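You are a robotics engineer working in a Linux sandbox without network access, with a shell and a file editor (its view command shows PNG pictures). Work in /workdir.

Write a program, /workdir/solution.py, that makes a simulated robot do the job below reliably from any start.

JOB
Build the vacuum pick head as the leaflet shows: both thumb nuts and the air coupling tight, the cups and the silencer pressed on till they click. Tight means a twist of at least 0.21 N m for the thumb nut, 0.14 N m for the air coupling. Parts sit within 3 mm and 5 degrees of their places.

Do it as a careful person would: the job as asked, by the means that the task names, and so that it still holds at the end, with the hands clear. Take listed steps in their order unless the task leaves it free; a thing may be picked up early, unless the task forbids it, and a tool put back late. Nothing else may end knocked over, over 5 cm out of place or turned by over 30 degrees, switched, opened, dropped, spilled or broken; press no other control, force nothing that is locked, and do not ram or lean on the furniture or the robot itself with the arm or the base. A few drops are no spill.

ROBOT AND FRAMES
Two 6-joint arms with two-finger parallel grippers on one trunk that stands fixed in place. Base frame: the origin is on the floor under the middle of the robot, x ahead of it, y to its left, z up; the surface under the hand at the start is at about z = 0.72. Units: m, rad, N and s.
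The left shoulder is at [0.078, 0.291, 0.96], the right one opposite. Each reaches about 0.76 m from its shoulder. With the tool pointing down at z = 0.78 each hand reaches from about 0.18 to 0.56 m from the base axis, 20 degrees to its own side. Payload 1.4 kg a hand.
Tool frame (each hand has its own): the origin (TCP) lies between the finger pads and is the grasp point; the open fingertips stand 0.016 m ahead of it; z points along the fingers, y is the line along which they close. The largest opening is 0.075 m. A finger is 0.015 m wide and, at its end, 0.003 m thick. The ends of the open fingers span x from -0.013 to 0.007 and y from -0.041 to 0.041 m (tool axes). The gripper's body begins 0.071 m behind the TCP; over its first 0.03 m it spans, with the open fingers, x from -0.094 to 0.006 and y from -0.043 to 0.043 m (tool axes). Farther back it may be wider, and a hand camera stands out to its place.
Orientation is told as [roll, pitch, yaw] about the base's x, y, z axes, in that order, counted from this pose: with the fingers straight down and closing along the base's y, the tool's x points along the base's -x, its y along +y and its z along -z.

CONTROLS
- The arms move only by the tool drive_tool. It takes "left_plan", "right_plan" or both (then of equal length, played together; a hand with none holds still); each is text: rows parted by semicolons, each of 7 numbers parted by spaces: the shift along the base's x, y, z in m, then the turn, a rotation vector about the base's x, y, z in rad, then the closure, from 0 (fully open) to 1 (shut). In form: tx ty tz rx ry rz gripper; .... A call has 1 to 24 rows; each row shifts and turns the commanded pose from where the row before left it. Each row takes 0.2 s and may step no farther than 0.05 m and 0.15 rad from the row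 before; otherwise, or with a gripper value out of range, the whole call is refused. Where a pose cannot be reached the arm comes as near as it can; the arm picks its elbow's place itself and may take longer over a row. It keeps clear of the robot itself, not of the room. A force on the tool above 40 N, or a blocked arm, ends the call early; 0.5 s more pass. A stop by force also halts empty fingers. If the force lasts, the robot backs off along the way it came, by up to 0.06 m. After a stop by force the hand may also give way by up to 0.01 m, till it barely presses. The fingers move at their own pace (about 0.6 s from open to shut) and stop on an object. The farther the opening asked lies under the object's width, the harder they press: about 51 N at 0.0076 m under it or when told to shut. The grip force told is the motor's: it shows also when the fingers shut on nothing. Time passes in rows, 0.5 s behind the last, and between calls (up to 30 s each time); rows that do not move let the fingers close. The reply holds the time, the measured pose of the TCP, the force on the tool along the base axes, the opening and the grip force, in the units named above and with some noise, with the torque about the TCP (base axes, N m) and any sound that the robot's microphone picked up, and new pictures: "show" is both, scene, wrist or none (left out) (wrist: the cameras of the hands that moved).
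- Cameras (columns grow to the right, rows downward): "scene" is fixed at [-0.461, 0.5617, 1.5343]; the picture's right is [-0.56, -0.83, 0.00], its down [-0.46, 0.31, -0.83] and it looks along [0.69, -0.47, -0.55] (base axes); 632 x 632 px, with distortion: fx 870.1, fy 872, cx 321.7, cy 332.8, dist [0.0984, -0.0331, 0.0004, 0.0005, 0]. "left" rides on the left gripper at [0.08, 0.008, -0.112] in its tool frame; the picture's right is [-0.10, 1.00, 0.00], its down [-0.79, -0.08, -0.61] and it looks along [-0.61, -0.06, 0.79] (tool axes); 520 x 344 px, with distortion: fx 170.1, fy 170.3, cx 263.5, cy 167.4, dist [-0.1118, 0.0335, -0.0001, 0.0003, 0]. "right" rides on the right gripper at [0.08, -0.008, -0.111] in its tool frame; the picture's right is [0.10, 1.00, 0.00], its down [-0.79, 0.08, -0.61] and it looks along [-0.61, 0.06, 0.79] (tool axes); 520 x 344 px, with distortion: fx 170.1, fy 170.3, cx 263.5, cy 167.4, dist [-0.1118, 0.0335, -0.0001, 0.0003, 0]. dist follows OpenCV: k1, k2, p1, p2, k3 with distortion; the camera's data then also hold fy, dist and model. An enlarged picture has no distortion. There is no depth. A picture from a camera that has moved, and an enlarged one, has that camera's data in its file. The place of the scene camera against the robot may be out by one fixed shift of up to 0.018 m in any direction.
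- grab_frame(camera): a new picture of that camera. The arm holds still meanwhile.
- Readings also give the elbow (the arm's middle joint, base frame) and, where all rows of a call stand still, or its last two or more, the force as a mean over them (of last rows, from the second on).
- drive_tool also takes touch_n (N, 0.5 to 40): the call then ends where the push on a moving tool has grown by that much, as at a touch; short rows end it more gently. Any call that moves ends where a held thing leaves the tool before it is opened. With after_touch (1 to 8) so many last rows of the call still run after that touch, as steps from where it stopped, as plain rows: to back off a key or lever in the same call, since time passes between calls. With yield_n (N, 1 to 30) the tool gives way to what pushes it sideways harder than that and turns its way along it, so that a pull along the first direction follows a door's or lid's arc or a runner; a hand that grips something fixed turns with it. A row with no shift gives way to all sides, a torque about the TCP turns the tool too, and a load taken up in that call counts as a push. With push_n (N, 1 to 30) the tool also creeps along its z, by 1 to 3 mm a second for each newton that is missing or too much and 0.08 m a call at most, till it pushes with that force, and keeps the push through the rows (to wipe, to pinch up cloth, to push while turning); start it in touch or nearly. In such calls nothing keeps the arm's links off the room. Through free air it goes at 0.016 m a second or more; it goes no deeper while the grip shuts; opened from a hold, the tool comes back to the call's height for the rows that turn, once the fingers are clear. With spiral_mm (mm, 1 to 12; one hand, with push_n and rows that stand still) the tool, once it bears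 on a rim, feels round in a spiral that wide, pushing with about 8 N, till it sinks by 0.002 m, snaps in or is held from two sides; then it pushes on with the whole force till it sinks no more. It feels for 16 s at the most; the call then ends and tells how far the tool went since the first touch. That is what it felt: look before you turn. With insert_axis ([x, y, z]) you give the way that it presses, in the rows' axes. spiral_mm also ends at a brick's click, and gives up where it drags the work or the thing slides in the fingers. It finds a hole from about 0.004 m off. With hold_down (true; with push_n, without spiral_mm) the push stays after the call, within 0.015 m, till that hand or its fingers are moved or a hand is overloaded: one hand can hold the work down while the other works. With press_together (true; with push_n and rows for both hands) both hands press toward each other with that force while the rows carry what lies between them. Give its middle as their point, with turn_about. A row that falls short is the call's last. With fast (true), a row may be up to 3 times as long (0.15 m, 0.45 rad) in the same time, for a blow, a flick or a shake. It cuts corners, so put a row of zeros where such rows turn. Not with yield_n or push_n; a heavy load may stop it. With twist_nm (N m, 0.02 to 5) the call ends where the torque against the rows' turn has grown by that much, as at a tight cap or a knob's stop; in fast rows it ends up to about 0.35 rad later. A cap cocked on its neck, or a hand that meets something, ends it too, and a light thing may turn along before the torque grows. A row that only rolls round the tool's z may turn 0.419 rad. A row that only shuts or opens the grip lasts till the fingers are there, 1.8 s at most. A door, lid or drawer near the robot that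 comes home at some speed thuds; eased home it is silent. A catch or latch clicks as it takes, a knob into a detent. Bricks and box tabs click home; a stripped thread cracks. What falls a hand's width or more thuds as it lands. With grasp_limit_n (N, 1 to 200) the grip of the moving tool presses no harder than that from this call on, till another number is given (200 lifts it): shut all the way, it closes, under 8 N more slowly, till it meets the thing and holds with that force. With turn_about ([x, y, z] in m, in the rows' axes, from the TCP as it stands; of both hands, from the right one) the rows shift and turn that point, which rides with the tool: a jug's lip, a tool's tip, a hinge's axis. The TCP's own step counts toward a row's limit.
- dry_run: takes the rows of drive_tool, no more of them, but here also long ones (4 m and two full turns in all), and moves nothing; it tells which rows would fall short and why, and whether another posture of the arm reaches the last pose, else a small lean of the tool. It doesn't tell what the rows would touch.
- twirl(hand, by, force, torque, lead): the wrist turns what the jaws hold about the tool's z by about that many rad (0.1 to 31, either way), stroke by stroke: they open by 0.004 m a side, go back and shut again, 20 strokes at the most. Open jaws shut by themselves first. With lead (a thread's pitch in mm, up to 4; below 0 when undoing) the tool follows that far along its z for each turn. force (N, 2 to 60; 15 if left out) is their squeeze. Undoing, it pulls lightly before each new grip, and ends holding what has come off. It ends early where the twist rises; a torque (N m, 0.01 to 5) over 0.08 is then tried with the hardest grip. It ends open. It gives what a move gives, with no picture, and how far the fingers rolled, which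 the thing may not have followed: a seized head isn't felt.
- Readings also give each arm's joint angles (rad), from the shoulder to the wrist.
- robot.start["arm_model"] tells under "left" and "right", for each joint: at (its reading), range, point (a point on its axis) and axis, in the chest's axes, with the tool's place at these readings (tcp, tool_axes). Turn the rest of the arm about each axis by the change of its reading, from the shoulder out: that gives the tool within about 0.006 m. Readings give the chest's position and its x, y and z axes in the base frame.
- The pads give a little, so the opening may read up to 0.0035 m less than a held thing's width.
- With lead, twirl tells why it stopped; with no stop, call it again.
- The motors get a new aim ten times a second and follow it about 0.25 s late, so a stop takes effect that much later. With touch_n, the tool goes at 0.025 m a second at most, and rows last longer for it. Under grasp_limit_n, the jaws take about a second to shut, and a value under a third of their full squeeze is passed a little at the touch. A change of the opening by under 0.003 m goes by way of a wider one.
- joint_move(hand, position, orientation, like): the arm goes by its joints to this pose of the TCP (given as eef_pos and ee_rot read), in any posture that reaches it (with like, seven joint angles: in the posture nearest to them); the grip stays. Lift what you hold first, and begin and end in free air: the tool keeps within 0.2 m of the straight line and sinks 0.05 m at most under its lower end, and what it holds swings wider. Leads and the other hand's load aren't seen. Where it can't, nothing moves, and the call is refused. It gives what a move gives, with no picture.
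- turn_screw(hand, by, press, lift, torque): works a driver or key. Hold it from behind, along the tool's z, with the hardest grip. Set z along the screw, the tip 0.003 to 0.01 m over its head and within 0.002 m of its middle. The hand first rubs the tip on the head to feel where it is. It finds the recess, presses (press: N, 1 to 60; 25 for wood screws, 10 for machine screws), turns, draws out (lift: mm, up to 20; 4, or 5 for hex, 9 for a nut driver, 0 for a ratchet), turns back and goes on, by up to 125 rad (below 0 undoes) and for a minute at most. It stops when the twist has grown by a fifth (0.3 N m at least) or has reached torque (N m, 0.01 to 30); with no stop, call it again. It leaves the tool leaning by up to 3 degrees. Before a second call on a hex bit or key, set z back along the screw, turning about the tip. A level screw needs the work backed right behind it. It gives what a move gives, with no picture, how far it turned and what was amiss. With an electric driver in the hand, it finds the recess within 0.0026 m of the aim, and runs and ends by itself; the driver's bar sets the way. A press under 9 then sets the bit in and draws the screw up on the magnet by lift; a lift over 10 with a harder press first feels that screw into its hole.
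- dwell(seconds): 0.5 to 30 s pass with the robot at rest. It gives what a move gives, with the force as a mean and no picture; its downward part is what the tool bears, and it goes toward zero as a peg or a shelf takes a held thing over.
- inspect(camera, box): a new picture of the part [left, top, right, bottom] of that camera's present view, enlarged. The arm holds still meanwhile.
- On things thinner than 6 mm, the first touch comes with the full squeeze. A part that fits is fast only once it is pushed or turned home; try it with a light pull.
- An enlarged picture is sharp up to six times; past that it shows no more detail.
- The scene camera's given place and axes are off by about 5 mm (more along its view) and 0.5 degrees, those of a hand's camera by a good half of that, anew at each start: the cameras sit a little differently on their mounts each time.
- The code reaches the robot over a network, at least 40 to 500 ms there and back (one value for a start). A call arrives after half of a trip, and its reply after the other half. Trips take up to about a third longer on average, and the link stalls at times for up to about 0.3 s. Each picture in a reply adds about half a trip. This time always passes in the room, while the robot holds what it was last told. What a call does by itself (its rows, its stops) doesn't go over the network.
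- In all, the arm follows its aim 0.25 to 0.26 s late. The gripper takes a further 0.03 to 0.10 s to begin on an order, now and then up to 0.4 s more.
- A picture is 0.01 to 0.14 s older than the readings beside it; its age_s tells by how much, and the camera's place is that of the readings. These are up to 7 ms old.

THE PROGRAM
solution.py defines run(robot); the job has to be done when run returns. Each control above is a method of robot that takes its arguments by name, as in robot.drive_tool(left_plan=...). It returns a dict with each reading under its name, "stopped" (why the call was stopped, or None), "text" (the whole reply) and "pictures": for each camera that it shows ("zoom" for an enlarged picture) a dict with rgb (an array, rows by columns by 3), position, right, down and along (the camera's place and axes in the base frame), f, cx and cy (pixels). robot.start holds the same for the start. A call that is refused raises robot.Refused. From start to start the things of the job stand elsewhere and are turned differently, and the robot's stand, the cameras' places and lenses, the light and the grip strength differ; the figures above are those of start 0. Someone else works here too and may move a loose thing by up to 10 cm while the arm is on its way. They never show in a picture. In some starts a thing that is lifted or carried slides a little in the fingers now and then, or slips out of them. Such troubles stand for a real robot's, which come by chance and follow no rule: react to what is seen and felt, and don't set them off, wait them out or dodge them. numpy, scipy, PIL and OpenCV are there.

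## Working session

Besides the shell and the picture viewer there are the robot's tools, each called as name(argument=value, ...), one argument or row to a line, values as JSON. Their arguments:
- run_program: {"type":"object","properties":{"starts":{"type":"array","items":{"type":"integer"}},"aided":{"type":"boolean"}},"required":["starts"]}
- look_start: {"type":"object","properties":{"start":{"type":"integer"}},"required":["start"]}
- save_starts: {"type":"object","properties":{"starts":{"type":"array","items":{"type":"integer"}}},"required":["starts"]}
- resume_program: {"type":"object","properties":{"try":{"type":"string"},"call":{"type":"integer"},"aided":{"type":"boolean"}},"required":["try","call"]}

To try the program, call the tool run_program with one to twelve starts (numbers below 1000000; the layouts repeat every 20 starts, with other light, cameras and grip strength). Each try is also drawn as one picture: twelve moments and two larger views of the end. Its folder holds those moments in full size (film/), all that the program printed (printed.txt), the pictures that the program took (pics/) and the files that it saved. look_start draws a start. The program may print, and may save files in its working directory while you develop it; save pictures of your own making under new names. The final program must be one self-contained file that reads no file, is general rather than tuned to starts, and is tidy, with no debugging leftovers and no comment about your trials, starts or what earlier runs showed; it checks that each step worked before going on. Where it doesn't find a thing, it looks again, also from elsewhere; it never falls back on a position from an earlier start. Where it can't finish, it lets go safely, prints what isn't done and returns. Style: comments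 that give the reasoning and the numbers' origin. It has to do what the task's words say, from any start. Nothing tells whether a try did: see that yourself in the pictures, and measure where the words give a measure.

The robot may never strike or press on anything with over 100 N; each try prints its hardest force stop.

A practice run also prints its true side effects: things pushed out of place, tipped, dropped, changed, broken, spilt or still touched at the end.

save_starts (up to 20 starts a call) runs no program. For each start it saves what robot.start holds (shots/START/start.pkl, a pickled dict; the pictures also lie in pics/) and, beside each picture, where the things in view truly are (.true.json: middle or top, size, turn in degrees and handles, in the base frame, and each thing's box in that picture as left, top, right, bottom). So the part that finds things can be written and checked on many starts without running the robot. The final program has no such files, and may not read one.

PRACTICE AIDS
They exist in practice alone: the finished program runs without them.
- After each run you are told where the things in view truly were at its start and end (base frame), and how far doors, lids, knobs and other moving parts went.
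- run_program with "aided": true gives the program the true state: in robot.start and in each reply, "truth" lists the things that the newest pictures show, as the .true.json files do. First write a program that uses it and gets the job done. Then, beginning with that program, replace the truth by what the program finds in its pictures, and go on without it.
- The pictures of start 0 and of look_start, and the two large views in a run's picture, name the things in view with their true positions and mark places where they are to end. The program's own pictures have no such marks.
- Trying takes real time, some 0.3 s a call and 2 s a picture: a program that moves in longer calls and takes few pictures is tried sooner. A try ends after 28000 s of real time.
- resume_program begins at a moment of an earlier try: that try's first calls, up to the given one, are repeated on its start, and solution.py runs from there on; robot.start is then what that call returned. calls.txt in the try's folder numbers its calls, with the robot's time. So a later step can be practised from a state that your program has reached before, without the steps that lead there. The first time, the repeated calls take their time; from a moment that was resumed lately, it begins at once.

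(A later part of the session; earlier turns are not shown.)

View /workdir/view/o.jpg

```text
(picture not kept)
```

```bash
cd /workdir && cat src/p30* src/p35*
```

```text
# ---------------------------------------------------------------- pictures and edge fitting

# Colours are divided by the table's, which takes out the light and the camera's cast. Each
# channel below is then zero on the table and high on one kind of thing.
LIGHT, METAL, BRASS, RED, BLUE = range(5)
DARK, BARE, EDGY = LIGHT, 5, 6  # with the channels' names, these number the colours that a pixel can have
CHANNELS = np.array([[1 / 3, 1 / 3, 1 / 3], [-1, 0, 1], [0, 1, -1], [1, -4 / 3, 1 / 3], [-4 / 3, 0, 1]], np.float32)


def camera_pose(picture):
    return pose(picture["position"], squared(np.c_[picture["right"], picture["down"], picture["along"]]))


def wide_pixels(picture, points):
    """Where points of the camera's frame show in its wide view, which is distorted."""
    rays = points[:, :2] / np.maximum(points[:, 2:], 0.02)
    spot = np.minimum((rays ** 2).sum(axis=1, keepdims=True), 3)
    first, second = picture["dist"][:2]
    return rays * (1 + first * spot + second * spot ** 2) * picture["f"] + (picture["cx"], picture["cy"])


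def table_tint(picture):
    """The table's colour in a wide view of the middle of the bench.

    Of all that is not dark, paper and metal are colder than the table, and only a few parts warmer.
    """
    points = np.mgrid[0.36:0.58:0.005, -0.35:0.35:0.005, TABLE:TABLE + 1].reshape(3, -1).T
    pixels = wide_pixels(picture, carry(inv(camera_pose(picture)), points)).astype(int)
    columns, rows = pixels[((pixels >= 0) & (pixels < picture["rgb"].shape[1::-1])).all(axis=1)].T
    colours = picture["rgb"][rows, columns] + 1.0
    light = colours.mean(axis=1)
    hues = colours / light[:, None]
    bright, warmth = light > 0.6 * np.percentile(light, 75), hues[:, 0] - hues[:, 2]
    bare = bright & (np.abs(warmth - np.percentile(warmth[bright], 65)) < 0.05)
    return np.median(hues[bare], axis=0) * np.median(light[bare])


class Shot:
    """An enlarged picture. Its mask and its obstacles hide the things that are looked for."""

    def __init__(self, picture, tint, camera):
        self.rgb, self.camera = picture["rgb"], camera
        self.focal, self.centre = picture["f"], np.array([picture["cx"], picture["cy"]])
        self.tint = tint  #DBG
        image = self.rgb.astype(np.float32) / np.float32(tint)
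        self.channels = np.moveaxis(cv2.GaussianBlur(image, (0, 0), 0.7) @ CHANNELS.T, 2, 0)
        self.mask = np.zeros(self.rgb.shape[:2], np.uint8)
        self.obstacles = []

    def pixels(self, points):
        """Where points of the camera's frame show."""
        return points[..., :2] / np.maximum(points[..., 2:], 0.01) * self.focal + self.centre

    def cover(self, mask, points, margin=3):
        """Marks the convex hull of points of the camera's frame."""
        points = points[points[:, 2] > 0.02]
        if len(points) > 2:
            hull = cv2.convexHull(self.pixels(points).round().astype(np.int32))
            cv2.fillConvexPoly(mask, hull, 1)
            cv2.polylines(mask, [hull], True, 1, 2 * margin)

    def hide(self, points, margin=3):
        """Masks the convex hull of points of the room."""
        self.cover(self.mask, carry(inv(self.camera), points), margin)

    def sample(self, channel, pixels):
        """A channel's values at pixels; not a number outside the picture."""
        channel = np.broadcast_to(channel, pixels.shape[:-1])
        return map_coordinates(self.channels, [channel, pixels[..., 1], pixels[..., 0]], order=1, cval=np.nan)


def edge_points(points, tangents, outward, channel, rise):
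    """Rows that describe edges: rise is 1 where the channel rises outward, -1 where it falls, else 0."""
    count = len(points)
    return np.c_[points, np.broadcast_to(tangents, (count, 3)), np.broadcast_to(outward, (count, 3)),
                 np.broadcast_to(channel, count), np.broadcast_to(rise, count)]


NO_EDGES = np.zeros((0, 11))


def circle_edges(centre, radius, channel, rise, count=24):
    """A level circle, given in mm."""
    angles = np.arange(count) * 2 * math.pi / count
    outward = np.c_[np.cos(angles), np.sin(angles), np.zeros(count)]
    return edge_points((centre + radius * outward) * MM, np.cross(UP, outward), outward, channel, rise)


def line_edges(first, last, outward, channel, rise, pitch=3):
    """A straight edge, given in mm."""
    first, last = np.array(first, float), np.array(last, float)
    count = max(1, int(norm(last - first) / pitch))
    share = (np.arange(count)[:, None] + 0.5) / count
    return edge_points((first + share * (last - first)) * MM, unit(last - first), outward, channel, rise)


def moved_edges(frame, edges):
    axes = frame[:3, :3].T
    return np.c_[carry(frame, edges[:, :3]), edges[:, 3:6] @ axes, edges[:, 6:9] @ axes, edges[:, 9:]]


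def above(edges, height):
    return edges[edges[:, 2] > height]


def flattened(edges, eye):
    """The edges, moved along the lines of sight into the plane z = 0."""
    drop = lambda points: eye + (points - eye) * eye[2] / (eye[2] - points[:, 2:])
    points = drop(edges[:, :3])
    along = unit(drop(edges[:, :3] + 1e-4 * edges[:, 3:6]) - points)
    across = np.cross(along, UP)
    across *= np.sign((across * (drop(edges[:, :3] + 1e-4 * edges[:, 6:9]) - points)).sum(axis=1, keepdims=True))
    return np.c_[points, along, across, edges[:, 9:]]


def unmasked(shot, frame, edges, mask):
    """The edges that lie in the picture and are not hidden."""
    pixels = shot.pixels(carry(frame, edges[:, :3]))
    return edges[map_coordinates(mask, pixels[:, ::-1].T, order=0, cval=1) == 0]


def edge_normals(shot, frame, edges):
    """The edges' pixels, and their outward normals in the picture."""
    seen = moved_edges(frame, edges)
    pixels = shot.pixels(seen[:, :3])
    along = unit(shot.pixels(seen[:, :3] + 1e-4 * seen[:, 3:6]) - pixels)
    normals = np.c_[along[:, 1], -along[:, 0]]
    outward = shot.pixels(seen[:, :3] + 1e-4 * seen[:, 6:9]) - pixels
    return pixels, normals * np.where((outward * normals).sum(axis=1) < 0, -1, 1)[:, None]


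def nearest_steps(shot, edges, pixels, normals, reach):
    """Along each normal, the offset of the best step within reach, and whether there is one."""
    offsets = np.arange(-reach - 1.5, reach + 1.6, 0.5)
    values = shot.sample(edges[:, 9:10], pixels[:, None] + offsets[:, None] * normals[:, None])
    slopes = np.nan_to_num(values[:, 2:] - values[:, :-2])
    slopes = np.where(edges[:, 10:] == 0, np.abs(slopes), slopes * edges[:, 10:])
    before, here, after = slopes[:, :-2], slopes[:, 1:-1], slopes[:, 2:]
    offsets = offsets[2:-2]
    peaks = np.where((here >= before) & (here >= after), here, 0)
    best = np.arange(len(edges)), (peaks / (1 + (offsets / reach) ** 2)).argmax(axis=1)
    between = 0.25 * (before[best] - after[best]) / np.minimum(before[best] - 2 * here[best] + after[best], -1e-6)
    return offsets[best[1]] + np.clip(between, -0.5, 0.5), peaks[best] > 0.012  # the grain stays below that


class Fit:
    """The pose (in the camera's frame) at which a model's edges lie on the picture's.

    model(frame) gives the edges that show at that pose. The search along the edges' normals
    narrows through the reaches (pixels), and the guess with its covariance counts as a prior.
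    """

    def __init__(self, shot, guess, cov, model, reaches, start=None):
        self.frame = guess if start is None else start
        self.edges, self.information, self.hits, self.share, self.least_share = NO_EDGES, np.zeros((6, 6)), 0, 0.0, 0.0
        prior = inv(cov)
        self.guess, self.prior = guess, cov  #DBG
        for reach in reaches:
            edges = model(self.frame)
            if len(edges) < 8:
                return
            pixels, normals = edge_normals(shot, self.frame, edges)
            offsets, found = nearest_steps(shot, edges, pixels, normals, reach)
            targets = pixels + normals * offsets[:, None]
            for _ in range(3):
                points = carry(self.frame, edges[:, :3])
                pixels = shot.pixels(points)
                misses = ((targets - pixels) * normals).sum(axis=1)
                by_shift = np.c_[normals * shot.focal, -((pixels - shot.centre) * normals).sum(axis=1)]
                by_shift = by_shift / np.maximum(points[:, 2:], 0.01) @ self.frame[:3, :3]
                jacobian = np.c_[by_shift, np.cross(edges[:, :3], by_shift)]
                weights = found / (1 + (2.5 * misses / reach) ** 2) ** 2
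                information = jacobian.T @ (jacobian * weights[:, None])
                pull = jacobian.T @ (weights * misses) - prior @ step_between(guess, self.frame)
                self.frame = nudge(self.frame, np.linalg.solve(information + prior, pull))
        self.edges, self.good = edges, found & (np.abs(misses) < 1.2)
        self.information, self.hits, self.share = information, int(self.good.sum()), self.good.mean()
        self.cov = inv(information + prior)
        # Straight edges are found along anything straight, so the share in the worst direction tells more.
        kept = normals[self.good]
        self.least_share = np.linalg.eigvals(inv(normals.T @ normals + np.eye(2)) @ kept.T @ kept).real.min()
        self.pixels = pixels  #DBG


def search_plane(shot, plane, edges, span, yaws, cell):
    """The level pose, near that of the plane, where a flat model's edges agree best with the picture.

    The picture is redrawn as seen from straight above, so that a shift is a plain correlation.
    Returns the mean agreement (up to 1) and the pose in the camera's frame.
    """
    half = int(norm(edges[:, :2], axis=1).max() / cell) + 2
    grid = np.arange(-half - int(span / cell), half + int(span / cell) + 1) * cell
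    x, y = np.meshgrid(grid, grid)
    source = shot.pixels(carry(plane, np.stack([x, y, 0 * x], axis=-1))).astype(np.float32)
    redraw = lambda image: cv2.remap(image, source, None, cv2.INTER_LINEAR)
    valid = cv2.erode(redraw(1 - shot.mask), np.ones((5, 5)))
    slopes = {}
    for channel in np.unique(edges[:, 9]).astype(int):
        above = cv2.GaussianBlur(redraw(shot.channels[channel]), (0, 0), 1.3)
        slope = np.dstack([cv2.Sobel(above, -1, 1, 0), cv2.Sobel(above, -1, 0, 1)]) / 8
        strong = 0.04 if channel == LIGHT else 0.02  # slopes beyond this count all the same
        slopes[channel] = slope * (valid / (norm(slope, axis=2) + strong))[..., None]
    best = -1, None
    for yaw in yaws:
        turned = moved_edges(flat_pose(0, 0, 0, yaw), edges)
        columns, rows = (turned[:, :2] / cell).round().astype(int).T + half
        agreement = 0
        for channel, slope in slopes.items():
            template = np.zeros((2 * half + 1, 2 * half + 1, 2), np.float32)
            np.add.at(template, (rows, columns), turned[:, 6:8] * turned[:, 10:] * (turned[:, 9:10] == channel))
            agreement += cv2.matchTemplate(slope.astype(np.float32), template, cv2.TM_CCORR)
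        _, value, _, (column, row) = cv2.minMaxLoc(agreement)
        if value / len(edges) > best[0]:
            best = value / len(edges), plane @ flat_pose(grid[column + half], grid[row + half], 0, yaw)
    return best
# ---------------------------------------------------------------- the things, measured in pictures (mm)

class Turned:
    """A turned part. Its frame stands in the middle of its lower end, with z along its axis.

    profile: (z, radius, channel) from the bottom up; the channel belongs to the stretch below.
    rings: (z, radius, channel, rise) of circles on its faces; bands: the same on its wall, with the rise upward.
    paint: (z, radius, colour) of spots on the side that faces the eye; the first has its main colour.
    The fingers take it within grip_span when it stands, and at one of the waists, best the first, when it lies.
    Let go at a tilt of up to sway (degrees, two thirds of the angle at which it would topple), it rights itself.
    """

    def __init__(self, name, profile, rings, paint, grip_radius, grip_span, waists, sway=0, bands=()):
        self.name, self.paint = name, paint
        self.heights, self.radii = np.array([row[:2] for row in profile], float).T * MM
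        self.channels = [row[2] for row in profile]
        self.length, self.radius = self.heights[-1], self.radii.max()
        self.grip_radius, self.grip_span, self.waists = grip_radius * MM, np.array(grip_span) * MM, np.array(waists) * MM
        self.waist, self.sway = self.waists[0], sway * DEG
        circles = [circle_edges((0, 0, z), r, *look, count=int(8 + 5 * r)) for z, r, *look in [*rings, *bands]]
        for band in circles[len(rings):]:
            band[:, 6:9] = UP
        self.rings = np.vstack([NO_EDGES] + circles)
        angles = np.arange(12) * math.pi / 6
        self.hull = np.array([(r * math.cos(a), r * math.sin(a), z)
                              for z, r in zip(self.heights, self.radii) for a in angles])

    def blocked(self, points, eye, both_ways):
        """Whether the lines of sight through these points pass through the part."""
        lengths = np.arange(-40 if both_ways else 1, 40, 0.7) * MM
        line = points[:, None] + lengths[:, None] * unit(eye - points)[:, None]
        room = np.interp(line[..., 2], self.heights, self.radii, left=0, right=0)
        return (np.hypot(line[..., 0], line[..., 1]) < room - 0.15 * MM).any(axis=1)

    def edges(self, eye):
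        """The outline and the rings, as seen from a point of the part's own frame."""
        corners = np.c_[np.r_[0, self.radii, 0], np.r_[self.heights[0], self.heights, self.length]]
        runs = np.diff(corners, axis=0)
        faces = unit(np.c_[runs[:, 1], -runs[:, 0]])  # outward normals, as (radial, axial)
        channels = self.channels + self.channels[-1:]
        rows = []
        for i, ((radial, axial), run) in enumerate(zip(faces, runs)):
            # A face turns away from the eye along two lines.
            if radial > 0.05:
                count = max(1, int(norm(run) / MM))
                r, z = (corners[i] + run * (np.arange(count)[:, None] + 0.5) / count).T
                cosine = (r - axial * (eye[2] - z) / radial) / max(norm(eye[:2]), 1e-6)
                r, z, cosine = (v[np.abs(cosine) < 1] for v in (r, z, cosine))
                for side in (-1, 1):
                    angles = heading(eye) + side * np.arccos(cosine)
                    out = np.c_[np.cos(angles), np.sin(angles), 0 * angles]
                    rows.append((out * r[:, None] + UP * z[:, None], out * radial + UP * axial, channels[i]))
            # A rim is an outline where just one of its two faces is seen.
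            if i and runs[i - 1, 0] * run[1] > runs[i - 1, 1] * run[0]:
                r, z = corners[i]
                angles = np.arange(0, 2 * math.pi, MM / r)
                out = np.c_[np.cos(angles), np.sin(angles), 0 * angles]
                points = out * r + UP * z
                below, above = (out * a + UP * b for a, b in faces[i - 1:i + 1])
                facing = [((eye - points) * normal).sum(axis=1, keepdims=True) for normal in (below, above)]
                rim = (facing[0] * facing[1] < 0)[:, 0]
                outward = unit(below * np.abs(facing[1]) + above * np.abs(facing[0]))
                rows.append((points[rim], outward[rim], channels[i if radial > 0.05 else i - 1]))
        outline = np.vstack([NO_EDGES] + [
            edge_points(points, unit(np.cross(outward, eye - points)), outward, channel, 0 if channel == LIGHT else -1)
            for points, outward, channel in rows if channel is not None])
        return np.vstack([outline[~self.blocked(outline[:, :3], eye, True)],
                          self.rings[~self.blocked(self.rings[:, :3], eye, False)]])


class Knurled(Turned):
    """From above only its top face gives sharp edges, as the knurl mirrors what stands round it."""

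    def edges(self, eye):
        edges = super().edges(eye)
        return above(edges, self.length - 0.1 * MM) if eye[2] > 0.25 * norm(eye) else edges


STEM = Turned("stem", [(0, 4.4, BRASS), (1.5, 5.9, BRASS), (4.5, 5.9, BRASS), (12, 5.9, None), (20, 5.9, BRASS),
                       (20, 9, BRASS), (24, 9, BRASS), (24, 5.8, BRASS), (44.6, 5.8, BRASS), (46, 4.3, BRASS),
                       (46, 3.3, BRASS), (50, 3.3, BRASS), (50, 3.65, BRASS), (52.7, 3.65, BRASS), (54, 2.5, BRASS)],
              [(54, 1.5, LIGHT, 1)],
              [(32, 5.8, BRASS), (17, 5.9, BRASS), (23, 9, BRASS), (41, 5.8, BRASS), (51, 3, BRASS)],
              grip_radius=5.5, grip_span=(26.5, 45), waists=(36, 41, 9))
CUP = Turned("cup", [(0, 7.4, BLUE), (10, 7.4, BLUE), (11, 6.2, BLUE), (13.5, 8.8, BLUE), (16, 6.2, BLUE),
                     (18.5, 8.8, BLUE), (21, 6.2, BLUE), (24, 10, BLUE)],
             [(24, 10, BLUE, 0)], [(12, 7.4, BLUE), (3, 7.4, BLUE), (22, 8, BLUE), (23, -8, BLUE)],
             grip_radius=9, grip_span=(7, 24), waists=(15,), sway=20)
NUT = Knurled("nut", [(0, 9, LIGHT), (5, 9, LIGHT), (5, 14, None), (14.4, 14, LIGHT), (15, 13.2, None)],
              [(15, 4.4, LIGHT, 0), (15, 13.2, LIGHT, 0), (0, 5, LIGHT, 0), (0, 8.9, LIGHT, 0), (5, 13.7, LIGHT, 0)],
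              [(15, 9, METAL), (15, -9, METAL)], grip_radius=14, grip_span=(4, 14), waists=(9.5,), sway=30)
COUPLING = Turned("coupling", [(0, 6, None), (8, 6, None), (8, 12.8, LIGHT), (21, 12.8, LIGHT), (22, 12, None),
                               (22, 8.6, None), (23, 8.6, None), (33.5, 8.6, BLUE), (34.5, 8.6, None), (34.5, 6, None),
                               (36.2, 6, None), (36.2, 9, BLUE), (40, 9, BLUE)],
                  [(40, 4, BLUE, 0)], [(33, 8.6, BLUE), (26, 8.6, BLUE), (40, -7, BLUE), (22, 11, METAL)],
                  grip_radius=13, grip_span=(11.5, 21), waists=(34, 15), sway=10)
SILENCER = Turned("silencer", [(0, 3.05, LIGHT), (1, 3.95, LIGHT), (12, 3.95, LIGHT), (12, 8.5, LIGHT), (16.2, 8.5, LIGHT),
                               (16.2, 8, None), (46, 8, LIGHT), (48, 6.5, LIGHT)],
                  [], [(33, 8, METAL), (21, 8, METAL), (44, 8, METAL), (47, -5, METAL), (14, 8.5, DARK)],
                  grip_radius=8, grip_span=(24, 46), waists=(36, 28, 42), bands=[(16.22, 8, LIGHT, 1)])
# On its head the coupling hides most of its blue under its hexagon, so it is looked for as another shape.
UPENDED_COUPLING = Turned("coupling", [(0, 9, None), (18, 9, None), (18, 12.8, None), (32, 12.8, None), (32, 6, None), (40, 6, None)],
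                          [], [(32, 9, METAL), (32, -9, METAL), (39, 3, METAL), (2, 9, BLUE)],
                          grip_radius=13, grip_span=(18, 32), waists=(25,))

TIGHT = {NUT: 0.21, COUPLING: 0.14}  # N m, from the job
CLICKING = CUP, SILENCER
PITCH = 1.25 * MM  # of both threads

# The manifold's frame lies in the middle of its bar's top face, x along the bar, the block at -y.
MANIFOLD_HEIGHT = 34 * MM
HOLES = [-80, -48, -16, 16, 48, 80]
STUDS = [-126, 126]
AIR_IN, EXHAUST = (-32, -52), (32, -52)
MANIFOLD_OUTLINE = [(142, 20), (-142, 20), (-142, -20), (-54, -20), (-54, -72), (54, -72), (54, -20), (142, -20)]


def outline_edges(corners, channel, rise):
    corners = [np.r_[corner, 0.0] for corner in corners]
    return np.vstack([line_edges(a, b, np.cross(unit(b - a), UP), channel, rise)
                      for a, b in zip(corners, corners[1:] + corners[:1])])


MANIFOLD_EDGES = np.vstack([circle_edges((x, 0, 0), 6.4, LIGHT, 1) for x in HOLES] + [
    circle_edges((*AIR_IN, 0), 6.4, LIGHT, 1), circle_edges((*EXHAUST, 0), 4.43, LIGHT, 1, 18),
    circle_edges((*AIR_IN, 0.2), 16.05, BLUE, -1, 32), circle_edges((*AIR_IN, 0.2), 13.86, BLUE, 1, 32),
    outline_edges(MANIFOLD_OUTLINE, METAL, -1)])

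STUD = Turned("stud", [(0, 8, None), (4, 8, None), (4, 4, None), (24, 4, None)], [], [],
              grip_radius=4, grip_span=(13.5, 24), waists=(19,))


class Keeper:
    """The red plate. Its frame lies in the middle of its lower face, x along it."""

    name = "keeper"
    half_size = np.array([141, 15]) * MM
    length, radius = 8 * MM, 15 * MM  # its height and half its width
    grip_radius, waist, waists, sway = 15 * MM, 4 * MM, [4 * MM], 0
    outline = np.array([(141, 15), (-141, 15), (-141, -15), (141, -15)])
    hull = np.array([(x, y, z) for x in np.linspace(-141, 141, 13) for y in (-15, 15) for z in (0, 8)]) * MM
    holes = np.vstack([circle_edges((x, 0, 8), 6.9 if x in HOLES else 4.9, RED, 1, 20) for x in HOLES + STUDS])

    def edges(self, eye):
        """The holes and the outline, which runs along the foot of those sides that face the eye."""
        corners, rows = np.c_[self.outline, np.zeros(4)], [self.holes]
        for a, b in zip(corners, np.roll(corners, -1, axis=0)):
            outward = np.cross(unit(b - a), UP)
            height = UP * (0 if (eye - a * MM) @ outward > 0 else 8)
            rows.append(line_edges(a + height, b + height, outward, RED, -1))
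        return np.vstack(rows)


KEEPER = Keeper()

# A finger's outline as its camera sees it: x, the distance outward from the pad, and z of the tool.
FINGER = np.array([(-44, 2.1, -26), (-21, 0.3, -1.5), (-5.3, 0, 15.1), (5.7, 0.1, 15.4), (6.1, 2.7, 15.5),
                   (6, 5.5, 0.4), (5.9, 7.8, -12), (5.8, 18.8, -38.2)])
FINGER_ROOT = np.array([(6, 0, -70), (6, 36, -70), (-90, 0, -70), (-90, 30, -70)])


def finger_points(points, opening, side):
    """Points of one finger in the tool's frame, in mm."""
    return (points + (0, opening / MM / 2, 0)) * (1, side, 1)


def finger_edges(opening):
    rows = []
    for side in (-1, 1):
        corners = finger_points(FINGER, opening, side)
        outward = [(0, -side, 0)] * 3 + [(0, 0, 1)] + [(0, side, 0)] * 3
        rows += [line_edges(a, b, out, LIGHT, 1, pitch=1) for a, b, out in zip(corners, corners[1:], outward)]
    return np.vstack(rows)


def hand_points(opening):
    """Points over the fingers, the gripper's body and the camera, in the tool's frame."""
    finger = []
    for z in np.r_[np.arange(15.5, -20, -3), np.arange(-24, -72, -8)]:
        thick = np.interp(-z, [-15.5, -0.4, 12, 38, 70], [3, 5.5, 7.8, 18.8, 36])
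        far = np.interp(-z, [-15.5, 1.5, 70], [-5.3, -21, -90])
        for x in np.linspace(6, far, 6):
            finger += [(x, 0, z), (x, thick * np.interp(-x, [10, 60], [1, 0.6]), z)]
    fingers = [finger_points(np.array(finger), opening, side) for side in (-1, 1)]
    body = [(x, y, -71) for x in np.linspace(-94, 6, 6) for y in np.linspace(-50, 50, 6)]
    camera = [(x, y, z) for x, z in ((68, -118), (90, -102), (108, -124)) for y in (-24, -8, 8, 24)]
    return np.vstack(fingers + [body, camera]) * MM
```

```bash
cd /workdir && cat src/p45* src/p40*
```

```text
# ---------------------------------------------------------------- what stands where

PAD = np.array([-1, 0, 7]) * MM  # the spot between the fingers, near their tips, that takes a part's axis
TIPS = np.array([(-5.3, 0, 15.3), (6, 0, 15.5)]) * MM
# Margins of the opening over a part's width: where there is room, while swinging round it, and among others.
LOOSE_MARGIN, SWING_MARGIN, CLOSE_MARGIN = 14 * MM, 10 * MM, 8 * MM
MANIFOLD_BOXES = np.array([(0, 142, 20), (-46, 54, 26)]) * MM  # the bar and the block: middle's y, half sizes


def block(frame, length, width, rounding, top):
    """An obstacle that rises from the table: a rectangle with rounded rim, by its half sizes."""
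    return frame[0, 3], frame[1, 3], heading(frame[:3, 0]), length, width, rounding, top


# The robot's own platform, measured in the scene camera's pictures, with the margin that the arms keep.
PLATFORM = block(pose(), 0.16, 0.43, 0.015, 0.88)


def blocks_of(shape, frame):
    if shape is KEEPER:
        return [block(frame, *KEEPER.half_size, 0, frame[2, 3] + KEEPER.length)]
    if frame[2, 2] > 0.9:
        return [block(frame, 0, 0, radius, frame[2, 3] + height) for height, radius in zip(shape.heights, shape.radii)
                if radius > shape.radii[shape.heights > height].max(initial=0)]
    middle, length = carry(frame, UP * shape.length / 2), (shape.length - shape.radius) / 2 * norm(frame[:2, 2])
    return [block(flat_pose(*middle, heading(frame[:3, 2])), length, 0, shape.radius, carry(frame, shape.hull)[:, 2].max())]


def beside(points, blocks):
    """For each obstacle and point, how far the point lies outside it as seen from above; and the tops."""
    x, y, yaw, length, width, rounding, top = np.array(blocks).T[..., None]
    dx, dy = points[:, 0] - x, points[:, 1] - y
    along = np.abs(dx * np.cos(yaw) + dy * np.sin(yaw)) - length
    across = np.abs(dy * np.cos(yaw) - dx * np.sin(yaw)) - width
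    outside = np.hypot(np.maximum(along, 0), np.maximum(across, 0)) + np.minimum(np.maximum(along, across), 0)
    return outside - rounding, top


def clearance(points, blocks):
    """The least distance of the points from the obstacles and the table."""
    outside, top = beside(points, blocks)
    return min(np.maximum(outside, points[:, 2] - top).min(), points[:, 2].min() - TABLE)


def in_sight(points, eye, blocks):
    """Which points the eye sees past the obstacles, whose places are known to about 2 mm."""
    if not blocks:
        return np.ones(len(points), bool)
    lines = points + np.arange(2, 100, 5)[:, None, None] * MM * unit(eye - points)
    outside, top = beside(lines.reshape(-1, 3), blocks)
    return (np.maximum(outside, lines[..., 2].ravel() - top).min(axis=0).reshape(lines.shape[:2]) > -1.5 * MM).all(axis=0)


def on_plan(image, points):
    """The values of a map of the plan under these points."""
    cells = ((points - PLAN[0, 0])[..., :2] / CELL).round().astype(int)
    return image[tuple(np.moveaxis(np.clip(cells, 0, np.array(image.shape) - 1), -1, 0))]


def resting(shape, spot, axes):
    """The frame with these axes at which a part has its middle over a spot and touches the spot's height."""
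    hull = shape.hull @ axes.T
    return pose(spot - (*hull.mean(axis=0)[:2], hull[:, 2].min()), axes)


def upward(tool):
    """The steepest way up on which the fingers keep their distance from what lies between them."""
    return unit(UP - tool[:3, 1] * tool[2, 1])


class Grip(NamedTuple):
    """A way to take a part. The margin is that of the opening.

    The waist counts only for a part that does not stand, and the roll is about a lying part's axis.
    """

    lean: float
    margin: float = LOOSE_MARGIN
    waist: float = 0.0
    roll: float = 0.0

    def opening(self, shape):
        return 2 * shape.grip_radius + self.margin

    def pose(self, thing, yaw, floor=TABLE):
        """The tool's pose, with the fingertips as low as the part or its floor allow."""
        axes = turn(toward(yaw) * self.roll) @ tool_axes(yaw, self.lean)
        dip = -((TIPS - PAD) @ axes[2]).min() + abs(axes[2, 1]) * (self.opening(thing.shape) / 2 + 3 * MM)
        if thing.shape is KEEPER:
            # The farther the arm has to lean, the nearer to its own end it takes the plate.
            spot = thing.frame[:3, 3] + UP * (1 * MM + dip) - toward(yaw) * 2 * MM * self.lean / DEG
        elif thing.stands:
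            # The middle of a short span is kept midway between the edges of the leaning pads.
            low, high = thing.shape.grip_span
            spot = carry(thing.frame, UP * (low + dip))
            spot -= toward(yaw) * math.tan(self.lean) * max(0, dip - (high - low) / 2)
        else:
            # The pads must reach 2 mm past its axis.
            spot, most = carry(thing.frame, UP * self.waist), -((TIPS - PAD) @ tool_axes(0, self.lean)[2]).min() - 2 * MM
            spot += upward(pose(axes=axes)) * np.clip((floor + 1.5 * MM + dip - spot[2]) / math.cos(self.roll), 0, most)
        return pose(spot - axes @ PAD, axes)


class Bench:
    """The things of the job, as far as they have been seen."""

    def __init__(self, belief):
        self.belief = belief
        self.loose = []
        self.fitted = [Thing(STUD, pose((x * MM, 0, 0))) for x in STUDS]
        self.trays, self.keeper_rest = [], []  # their obstacles
        self.keeper_home = None  # the keeper as it first lay there
        # Maps of the plan
        self.table = np.zeros(PLAN.shape[:2], np.uint8)  # where any survey has shown usable table
        self.inland = np.zeros(PLAN.shape[:2])  # the distance from its rim
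        self.walls = np.full(PLAN.shape[:2], TABLE)  # the height of all that does not belong to the job
        self.first_edges = self.new_edges = None  # edges that no known part explains: at first, and since then
        self.searches = np.zeros(PLAN.shape[:2])  # how often a lost part has been sought there

    def placed(self, thing):
        """A fitted part as it stands in the room."""
        return Thing(thing.shape, self.belief.manifold @ thing.frame)

    def surroundings(self, without=None):
        """The obstacles apart from the manifold and what is fitted to it."""
        return [PLATFORM] + self.trays + self.keeper_rest + [
            one for thing in self.loose if thing is not without for one in blocks_of(thing.shape, thing.frame)]

    def body(self):
        """The manifold's own obstacles."""
        manifold = self.belief.manifold
        return [block(manifold @ pose((0, y, 0)), *size, 0, manifold[2, 3]) for y, *size in MANIFOLD_BOXES]

    def blocks(self, without=None):
        return self.surroundings(without) + self.body() + [
            one for thing in self.fitted if thing is not without for one in blocks_of(thing.shape, self.placed(thing).frame)]

    def blocks_near(self, point, without=None):
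        """The obstacles that may hide a part there."""
        blocks = self.blocks(without)
        return [one for one, outside in zip(blocks, beside(point[None], blocks)[0]) if outside < 0.1]

    def floor(self, points):
        """The height of the flat thing under each point."""
        outside, top = beside(points.reshape(-1, 3), [one for one in self.blocks() if not one[5]])
        return np.where(outside < 0, top, TABLE).max(axis=0).reshape(points.shape[:-1])

    def in_tray(self, thing):
        """Whether a part stands on a tray."""
        return thing.stands and beside(thing.waist[None], self.trays)[0].min() < 0

    def room(self, points, blocks):
        """The clearance of the points, also from what does not belong to the job."""
        return min(clearance(points, blocks), (points[:, 2] - on_plan(self.walls, points)).min())

    def take_stock(self, survey, wanted):
        """Finds the trays, the usable table and the wanted loose parts in a survey."""
        self.trays = []
        for _, tray in survey.plates(DARK, TRAY_TOP, TRAY_SIZE, 2):
            # The left tray has sockets, the right one short pegs, at a pitch of 50 mm.
            radius, height = (10 * MM, 12 * MM) if tray[1, 3] > 0 else (3 * MM, 5 * MM)
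            self.trays += [block(tray, *TRAY_SIZE, 0, TRAY_TOP)] + [
                block(tray @ pose((x * MM, y * MM, 0)), 0, 0, radius, TRAY_TOP + height)
                for x in (-75, -25, 25, 75) for y in (-25, 25)]
        if wanted[KEEPER]:
            finds = [survey.plates(RED, TABLE + top * MM, KEEPER.half_size, 1)[0] for top in (8, 24)]
            score, top = max(finds, key=lambda find: find[0])
            SAY("keeper", [round(float(f[0]), 2) for f in finds])  #DBG
            if score > 0.5:
                self.loose.append(Thing(KEEPER, shifted(top, -UP * KEEPER.length)))
                if not self.keeper_rest:  # a spine with two crossbars
                    self.keeper_home = Thing(KEEPER, self.loose[-1].frame)
                    self.keeper_rest = [block(top, 95 * MM, 8 * MM, 0, TABLE + 16 * MM)] + [
                        block(top @ pose((x * MM, 0, 0)), 8 * MM, 26 * MM, 0, TABLE + 24 * MM) for x in (-95, 95)]

        floor = self.floor(PLAN)
        bare = np.uint8((survey.from_above(BARE, TABLE) > 0.5) | (floor > TABLE))
        self.table |= cv2.morphologyEx(bare, cv2.MORPH_CLOSE, np.ones((25, 25)))  # over the small parts
        self.inland = cv2.distanceTransform(self.table, cv2.DIST_L2, 3) * CELL
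        # What stands behind the table's front edge is taken to rise as steeply as the leaflet.
        foreign = np.uint8((self.table == 0) & (np.cumsum(self.table, axis=0) > 0))
        self.walls = TABLE + math.tan(65 * DEG) * cv2.distanceTransform(foreign, cv2.DIST_L2, 3) * CELL

        manifold = self.belief.manifold
        for thing in self.fitted:
            if thing.shape is KEEPER:
                survey.hide_walls(manifold, KEEPER.outline, 0, 12)
            else:
                survey.hide(carry(manifold, np.maximum(carry(thing.frame, thing.shape.hull), (-1, -1, 0))))
        turned = {shape: count for shape, count in wanted.items() if shape is not KEEPER}
        self.loose += survey.parts(turned, floor, self.table > 0)
        if wanted[COUPLING] > sum(thing.shape is COUPLING for thing in self.loose):
            self.loose += [Thing(COUPLING, thing.upended()) for thing in survey.parts({UPENDED_COUPLING: 1}, floor, self.table > 0)]

        survey.hide_walls(manifold, np.array(MANIFOLD_OUTLINE), -MANIFOLD_HEIGHT / MM, 0)
        for point in np.vstack([MANIFOLD_EDGES, circle_edges((*EXHAUST, 0), 15, LIGHT, 0, 32)])[:, :3]:
            survey.hide(carry(manifold, point + 2 * MM * np.vstack([np.eye(3), -np.eye(3)])))
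        edgy, seen = (cv2.GaussianBlur(image, (0, 0), 3.5)
                      for image in survey.summed(EDGY, PLAN + np.multiply.outer(floor + 10 * MM, UP)))
        if self.first_edges is None:  # what has hardly been seen is given the benefit of the doubt
            self.first_edges = cv2.dilate((edgy + 0.2) / (seen + 1), np.ones((5, 5)))
        self.new_edges = np.maximum(edgy / (seen + 1) - self.first_edges, 0)

    def clutter(self):
        """Yields spots that show more edges than in the first survey, the plainest first.

        Colours do not find metal on metal, nor a part that is half hidden or mirrors the table.
        """
        new = self.new_edges
        # What goes on for 3 cm to both sides is a streak, not a part.
        steps = [(toward(yaw * DEG)[:2] * 30 * MM / CELL).round().astype(int) for yaw in range(0, 180, 15)]
        streaks = np.max([np.minimum(np.roll(new, step, (0, 1)), np.roll(new, -step, (0, 1))) for step in steps], axis=0)
        # The trays and the keeper's rest show more of themselves as they are emptied.
        away = beside(PLAN.reshape(-1, 3), self.trays + self.keeper_rest)[0].min(axis=0).reshape(new.shape)
        scores = (new - streaks) * ramp(away, 4 * MM, 16 * MM) * cv2.dilate(self.table, np.ones((11, 11))) / (1 + self.searches) ** 2
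        for _ in range(6):
            cell = np.unravel_index(scores.argmax(), scores.shape)
            if scores[cell] <= 0:
                return
            SAY("clutter", scores[cell], PLAN[cell])  #DBG
            near = norm(PLAN - PLAN[cell], axis=2) < 25 * MM
            scores[near] = 0
            self.searches[near] += 1
            yield PLAN[cell] + UP * (self.floor(PLAN[cell]) + 10 * MM)

    def stance(self, hand, pose_at, opening, without=None, yaws=(), least=0.03):
        """The best yaw for the tool, as (cost, yaw); the cost is infinite if there is none.

        pose_at(yaw) gives the tool's pose. Cheap is what leaves room round the hand, keeps the joints
        off their stops, also 45 mm higher up, and turns the wrist little.
        """
        blocks, points = self.blocks(without), hand_points(opening)
        bearing = hand.bearing(pose_at(0)[:3, 3])
        best = math.inf, None
        for yaw in sorted(yaws or bearing + np.arange(-100, 101, 10) * DEG, key=lambda yaw: abs(wrap(yaw - bearing))):
            cost = 0.3 * abs(wrap(yaw - bearing))
            if cost > best[0]:
                break
            target = pose_at(yaw)
            room = min(self.room(carry(target, points), blocks), self.room(hand.wrist(target), blocks) - WRIST_RADIUS)
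            cost += 2 * max(0, 1 - room / (5 * MM)) ** 2
            if room < -1 * MM or cost > best[0]:
                continue
            slack = hand.slack_at(shifted(target, 45 * MM * UP))
            if slack > least:
                slack = min(slack, hand.slack_at(target))
                cost += 4 * max(0, 0.2 - slack)
                if slack > least and cost < best[0]:
                    best = cost, yaw
        return best

    def gripping(self, hand, thing, grip, yaws=(), without=None):
        """The stance in which a hand takes that grip on a thing."""
        floor = self.floor(thing.waist)
        return self.stance(hand, lambda yaw: grip.pose(thing, yaw, floor), grip.opening(thing.shape),
                           without or thing, yaws or thing.yaws())

    def free_spots(self, room):
        """Places on the bare table, well within its rim, with that much room round them."""
        spots = PLAN[::10, ::10].reshape(-1, 3) + UP * TABLE
        return spots[(on_plan(self.inland, spots) > room + 0.02) & (beside(spots, self.blocks())[0].min(axis=0) > room)]

    def assembly_edges(self, shot, frame, without=None):
        """The edges of the manifold and the fitted parts that show if it lies at this frame."""
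        eye, mask = inv(frame)[:3, 3], shot.mask
        covers = []
        for thing in self.fitted:
            covers.append(np.zeros_like(mask))
            points = carry(thing.frame, thing.shape.hull)
            points[:, 2] = np.maximum(points[:, 2], 0)
            shot.cover(covers[-1], carry(frame, points))
        standing = sum(cover for cover, thing in zip(covers, self.fitted) if thing.shape is not KEEPER)
        rows = [unmasked(shot, frame, MANIFOLD_EDGES, mask + sum(covers))]
        for cover, thing in zip(covers, self.fitted):
            if thing is without or thing.shape is STUD:
                continue
            edges = moved_edges(thing.frame, thing.shape.edges(carry(inv(thing.frame), eye)))
            if thing.shape is KEEPER:
                rows.append(unmasked(shot, frame, edges, mask + standing)[::2])
            else:
                rows.append(unmasked(shot, frame, above(edges, self.deck(thing)), mask + standing - cover))
        return np.vstack(rows)

    def deck(self, thing):
        """The height on the manifold below which a fitted part is hidden."""
        covered = thing.frame[1, 3] > -20 * MM and any(other.shape is KEEPER for other in self.fitted)
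        return 13 * MM if covered and thing.shape is not KEEPER else 1 * MM
# ---------------------------------------------------------------- looking

class Thing:
    """A part with its frame: in the room if loose, on the manifold if fitted, on the tool if held."""

    def __init__(self, shape, frame):
        self.shape, self.frame = shape, frame
        # Until it is seen from near, a loose part is known to some millimetres, and rests on its floor.
        if shape is KEEPER:
            self.doubt = spread((4, 4, 1.5), (1, 1, 2))
        elif self.lies:
            self.doubt = spread_about(frame, flat_pose(*self.waist, heading(frame[:3, 2])), (5, 5, 3), (0.1, 8, 8))
        else:
            self.doubt = spread((5, 5, 1), (0.5, 0.5, 0.1))
        self.examined = False

    @property
    def stands(self):
        return self.frame[2, 2] > 0.9

    @property
    def lies(self):
        """Whether it stands neither on its foot nor on its head."""
        return abs(self.frame[2, 2]) <= 0.9

    @property
    def waist(self):
        return carry(self.frame, UP * self.shape.waist)

    @property
    def hull(self):
        return carry(self.frame, self.shape.hull)

    @property
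    def middle(self):
        return self.hull.mean(axis=0)

    def yaws(self):
        """The two yaws of the tool at which the fingers close across it; none if any yaw will do."""
        yaw = heading(-self.frame[:3, 0 if self.shape is KEEPER else 2])
        return [yaw, yaw + math.pi] if self.shape is KEEPER or self.lies else []

    def upended(self):
        """Its frame if its ends changed places."""
        return self.frame @ pose(UP * self.shape.length, DOWN)

    def suited(self, yaw):
        """Of the yaws that suit it, the nearest to this one."""
        return min(self.yaws() or [yaw], key=lambda other: abs(wrap(other - yaw)))


class Hand(Arm):
    """An arm with its camera."""

    def __init__(self, robot, side, belief):
        super().__init__(robot, side, belief)
        self.wide_view = robot.start["pictures"][side]
        self.eye = inv(self.linkage.forward(self.joints)[0]) @ camera_pose(self.wide_view)
        self.tint = None  # the table's colour, as this camera shows it
        self.held = None

    def box_round(self, points, smallest):
        """The part of the wide view that holds these points of the tool's frame."""
        whole = np.array(self.wide_view["rgb"].shape[1::-1])
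        pixels = np.clip(wide_pixels(self.wide_view, carry(inv(self.eye), points)), 0, whole)
        size = whole * np.clip((np.ptp(pixels, axis=0) / whole).max(), smallest, 1)
        corner = np.clip((pixels.min(axis=0) + pixels.max(axis=0) - size) / 2, 0, whole - size)
        return [int(v) for v in (*corner, *(corner + size))]

    def drive(self, path, opening=None, still=0, **options):
        try:
            return super().drive(path, opening, still, **options)
        finally:
            self.check_hold()

    def check_hold(self):
        if self.held and self.opening < self.held.shape.grip_radius:
            name, self.held = self.held.shape.name, None
            raise Missing(f"the {name} has slipped out of the {self.side} hand")

    def hold(self, shape, frame):
        """Notes a part's frame on the tool, turned about its own axis so that its y is the closing line."""
        spin = heading(frame[1, :2]) - math.pi / 2
        if shape is KEEPER:
            spin = math.pi * round(spin / math.pi)
        self.held = Thing(shape, frame @ flat_pose(0, 0, 0, spin))

    @property
    def load(self):
        """The held part's frame in the room."""
        return self.pose @ self.held.frame

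    def holding(self, frame):
        """The tool's pose that brings the held part to this frame."""
        return frame @ inv(self.held.frame)

    def clear_of_table(self, frame):
        """A frame for the held part, raised as far as the fingertips would reach into the table."""
        return shifted(frame, UP * max(0, TABLE - carry(self.holding(frame), TIPS)[:, 2].min()))

    def sink(self, frame, force=0):
        """Slowly takes the held part toward a frame that it may not get to, and adds that force downward."""
        joints = self.nearby(self.holding(frame)) + self.lead + self.effort(force, self.load[:3, 3])
        self.drive(self.between(self.command, joints, 2.5 * MM))

    def press(self, force):
        """Presses the held part down with that force, and takes all sideways strain off it."""
        self.drive(self.between(self.command, self.joints + self.effort(force, self.load[:3, 3]), 8 * MM), still=1)

    def picture(self, box):
        """That part of the view, enlarged, with the hand itself masked."""
        self.settle()
        self.check_hold()
        shot = Shot(self.call("inspect", camera=self.side, box=box)["pictures"]["zoom"], self.tint, self.camera)
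        for side in (-1, 1):
            for corners in (np.vstack([FINGER[:7], FINGER_ROOT[[0, 2]]]), np.vstack([FINGER[6:], FINGER_ROOT])):
                shot.hide(carry(self.pose, finger_points(corners, self.opening, side) * MM))
        body = [(x, y, z) for x in (-94, 8) for y in (-50, 50) for z in (-130, -64)]
        shot.hide(carry(self.pose, np.array(body) * MM))
        return shot

    def look(self, points, margin=0.0, zoom=6):
        """A picture of these points of the room, enlarged as far as they and the zoom allow."""
        points = np.reshape(points, (-1, 1, 3)) + margin * np.vstack([np.eye(3), -np.eye(3)])
        return self.picture(self.box_round(carry(inv(self.pose), points.reshape(-1, 3)), 1 / zoom))

    def face(self, point, swing, tilt, distance):
        """Brings the camera that far from a point, which then shows clear of the fingers. False if out of reach.

        swing turns the view away from the arm's own direction, tilt counts from the vertical.
        """
        yaw = self.bearing(point) + swing * DEG * self.sign
        for slant in np.arange(tilt, 62, 4) * DEG:
            axes = tool_axes(yaw, slant - 15 * DEG)
            target = pose(point + distance * leaning(yaw, slant)[:, 2] - axes @ self.eye[:3, 3], axes)
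            if self.slack_at(target) > 0.03:
                self.travel(target, opening=None if self.held else FULL_OPENING)
                return True
        return False

    @property
    def camera(self):
        return self.pose @ self.eye

    def calibrate_eye(self):
        """Finds the camera's true place on the hand from the outline of the dark fingers.

        Of pictures from several stations the brightest is kept at each pixel, so that nothing
        dark behind the fingers remains.
        """
        box = self.box_round(np.array([(0, -34, 25), (0, 34, 25), (6, -34, -30), (6, 34, -30)]) * MM, 0.3)
        pictures = []
        for x, y, z, yaw, lean in ((0.27, 0.3, 0.97, -12, 0), (0.33, 0.22, 0.98, -29, 6), (0.39, 0.12, 0.99, -12, 20)):
            station = pose((x, y * self.sign, z), tool_axes(yaw * DEG * self.sign, lean * DEG))
            self.move(station, opening=34 * MM, still=2)
            pictures.append(self.call("inspect", camera=self.side, box=box)["pictures"]["zoom"])
        self.tint = table_tint(self.call("grab_frame", camera=self.side)["pictures"][self.side])
        brightest = np.max([picture["rgb"] for picture in pictures], axis=0)
        shot = Shot({**pictures[0], "rgb": brightest}, self.tint, self.camera)
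        edges = finger_edges(self.opening)
        model = lambda frame: unmasked(shot, frame, edges, shot.mask)
        fit = Fit(shot, inv(self.eye), spread(3, 0.3), model, (24, 16, 10, 6, 4, 3, 2, 2))
        SHOW("eye", shot, [fit], step_between(inv(self.eye), fit.frame) * U6, bad=fit.share < 0.6)  #DBG
        if fit.share < 0.5:
            raise Trouble(f"the {self.side} camera does not show its fingers")
        self.eye = inv(fit.frame)

    def sensitivity(self, thing):
        """How the pose of a thing in the camera's frame depends on the arm's unknowns."""
        errors = self.belief.mean[self.part]
        seen = inv(self.camera) @ thing
        effect = np.zeros((6, len(self.belief.mean)))
        for i, change in enumerate(np.eye(15) * 1e-5):
            camera = self.true_pose(self.joints, errors + change, self.play) @ self.eye
            effect[:, self.part.start + i] = step_between(seen, inv(camera) @ thing) / 1e-5
        return effect

    def track_manifold(self, shot, model, reaches, start=None):
        """Fits the manifold in a picture. The fit's evidence is what the belief's update takes."""
        manifold = self.belief.manifold
        effect = self.sensitivity(manifold)
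        effect[:2, 30:32] = manifold[:2, :2].T
        effect[5, 32] = 1
        expected = effect @ self.belief.cov @ effect.T + spread(0.2, 0.1)
        guess = inv(self.camera) @ manifold
        fit = Fit(shot, guess, expected, model, reaches, start)
        fit.evidence = effect, expected, step_between(guess, fit.frame), fit.information
        return fit
```

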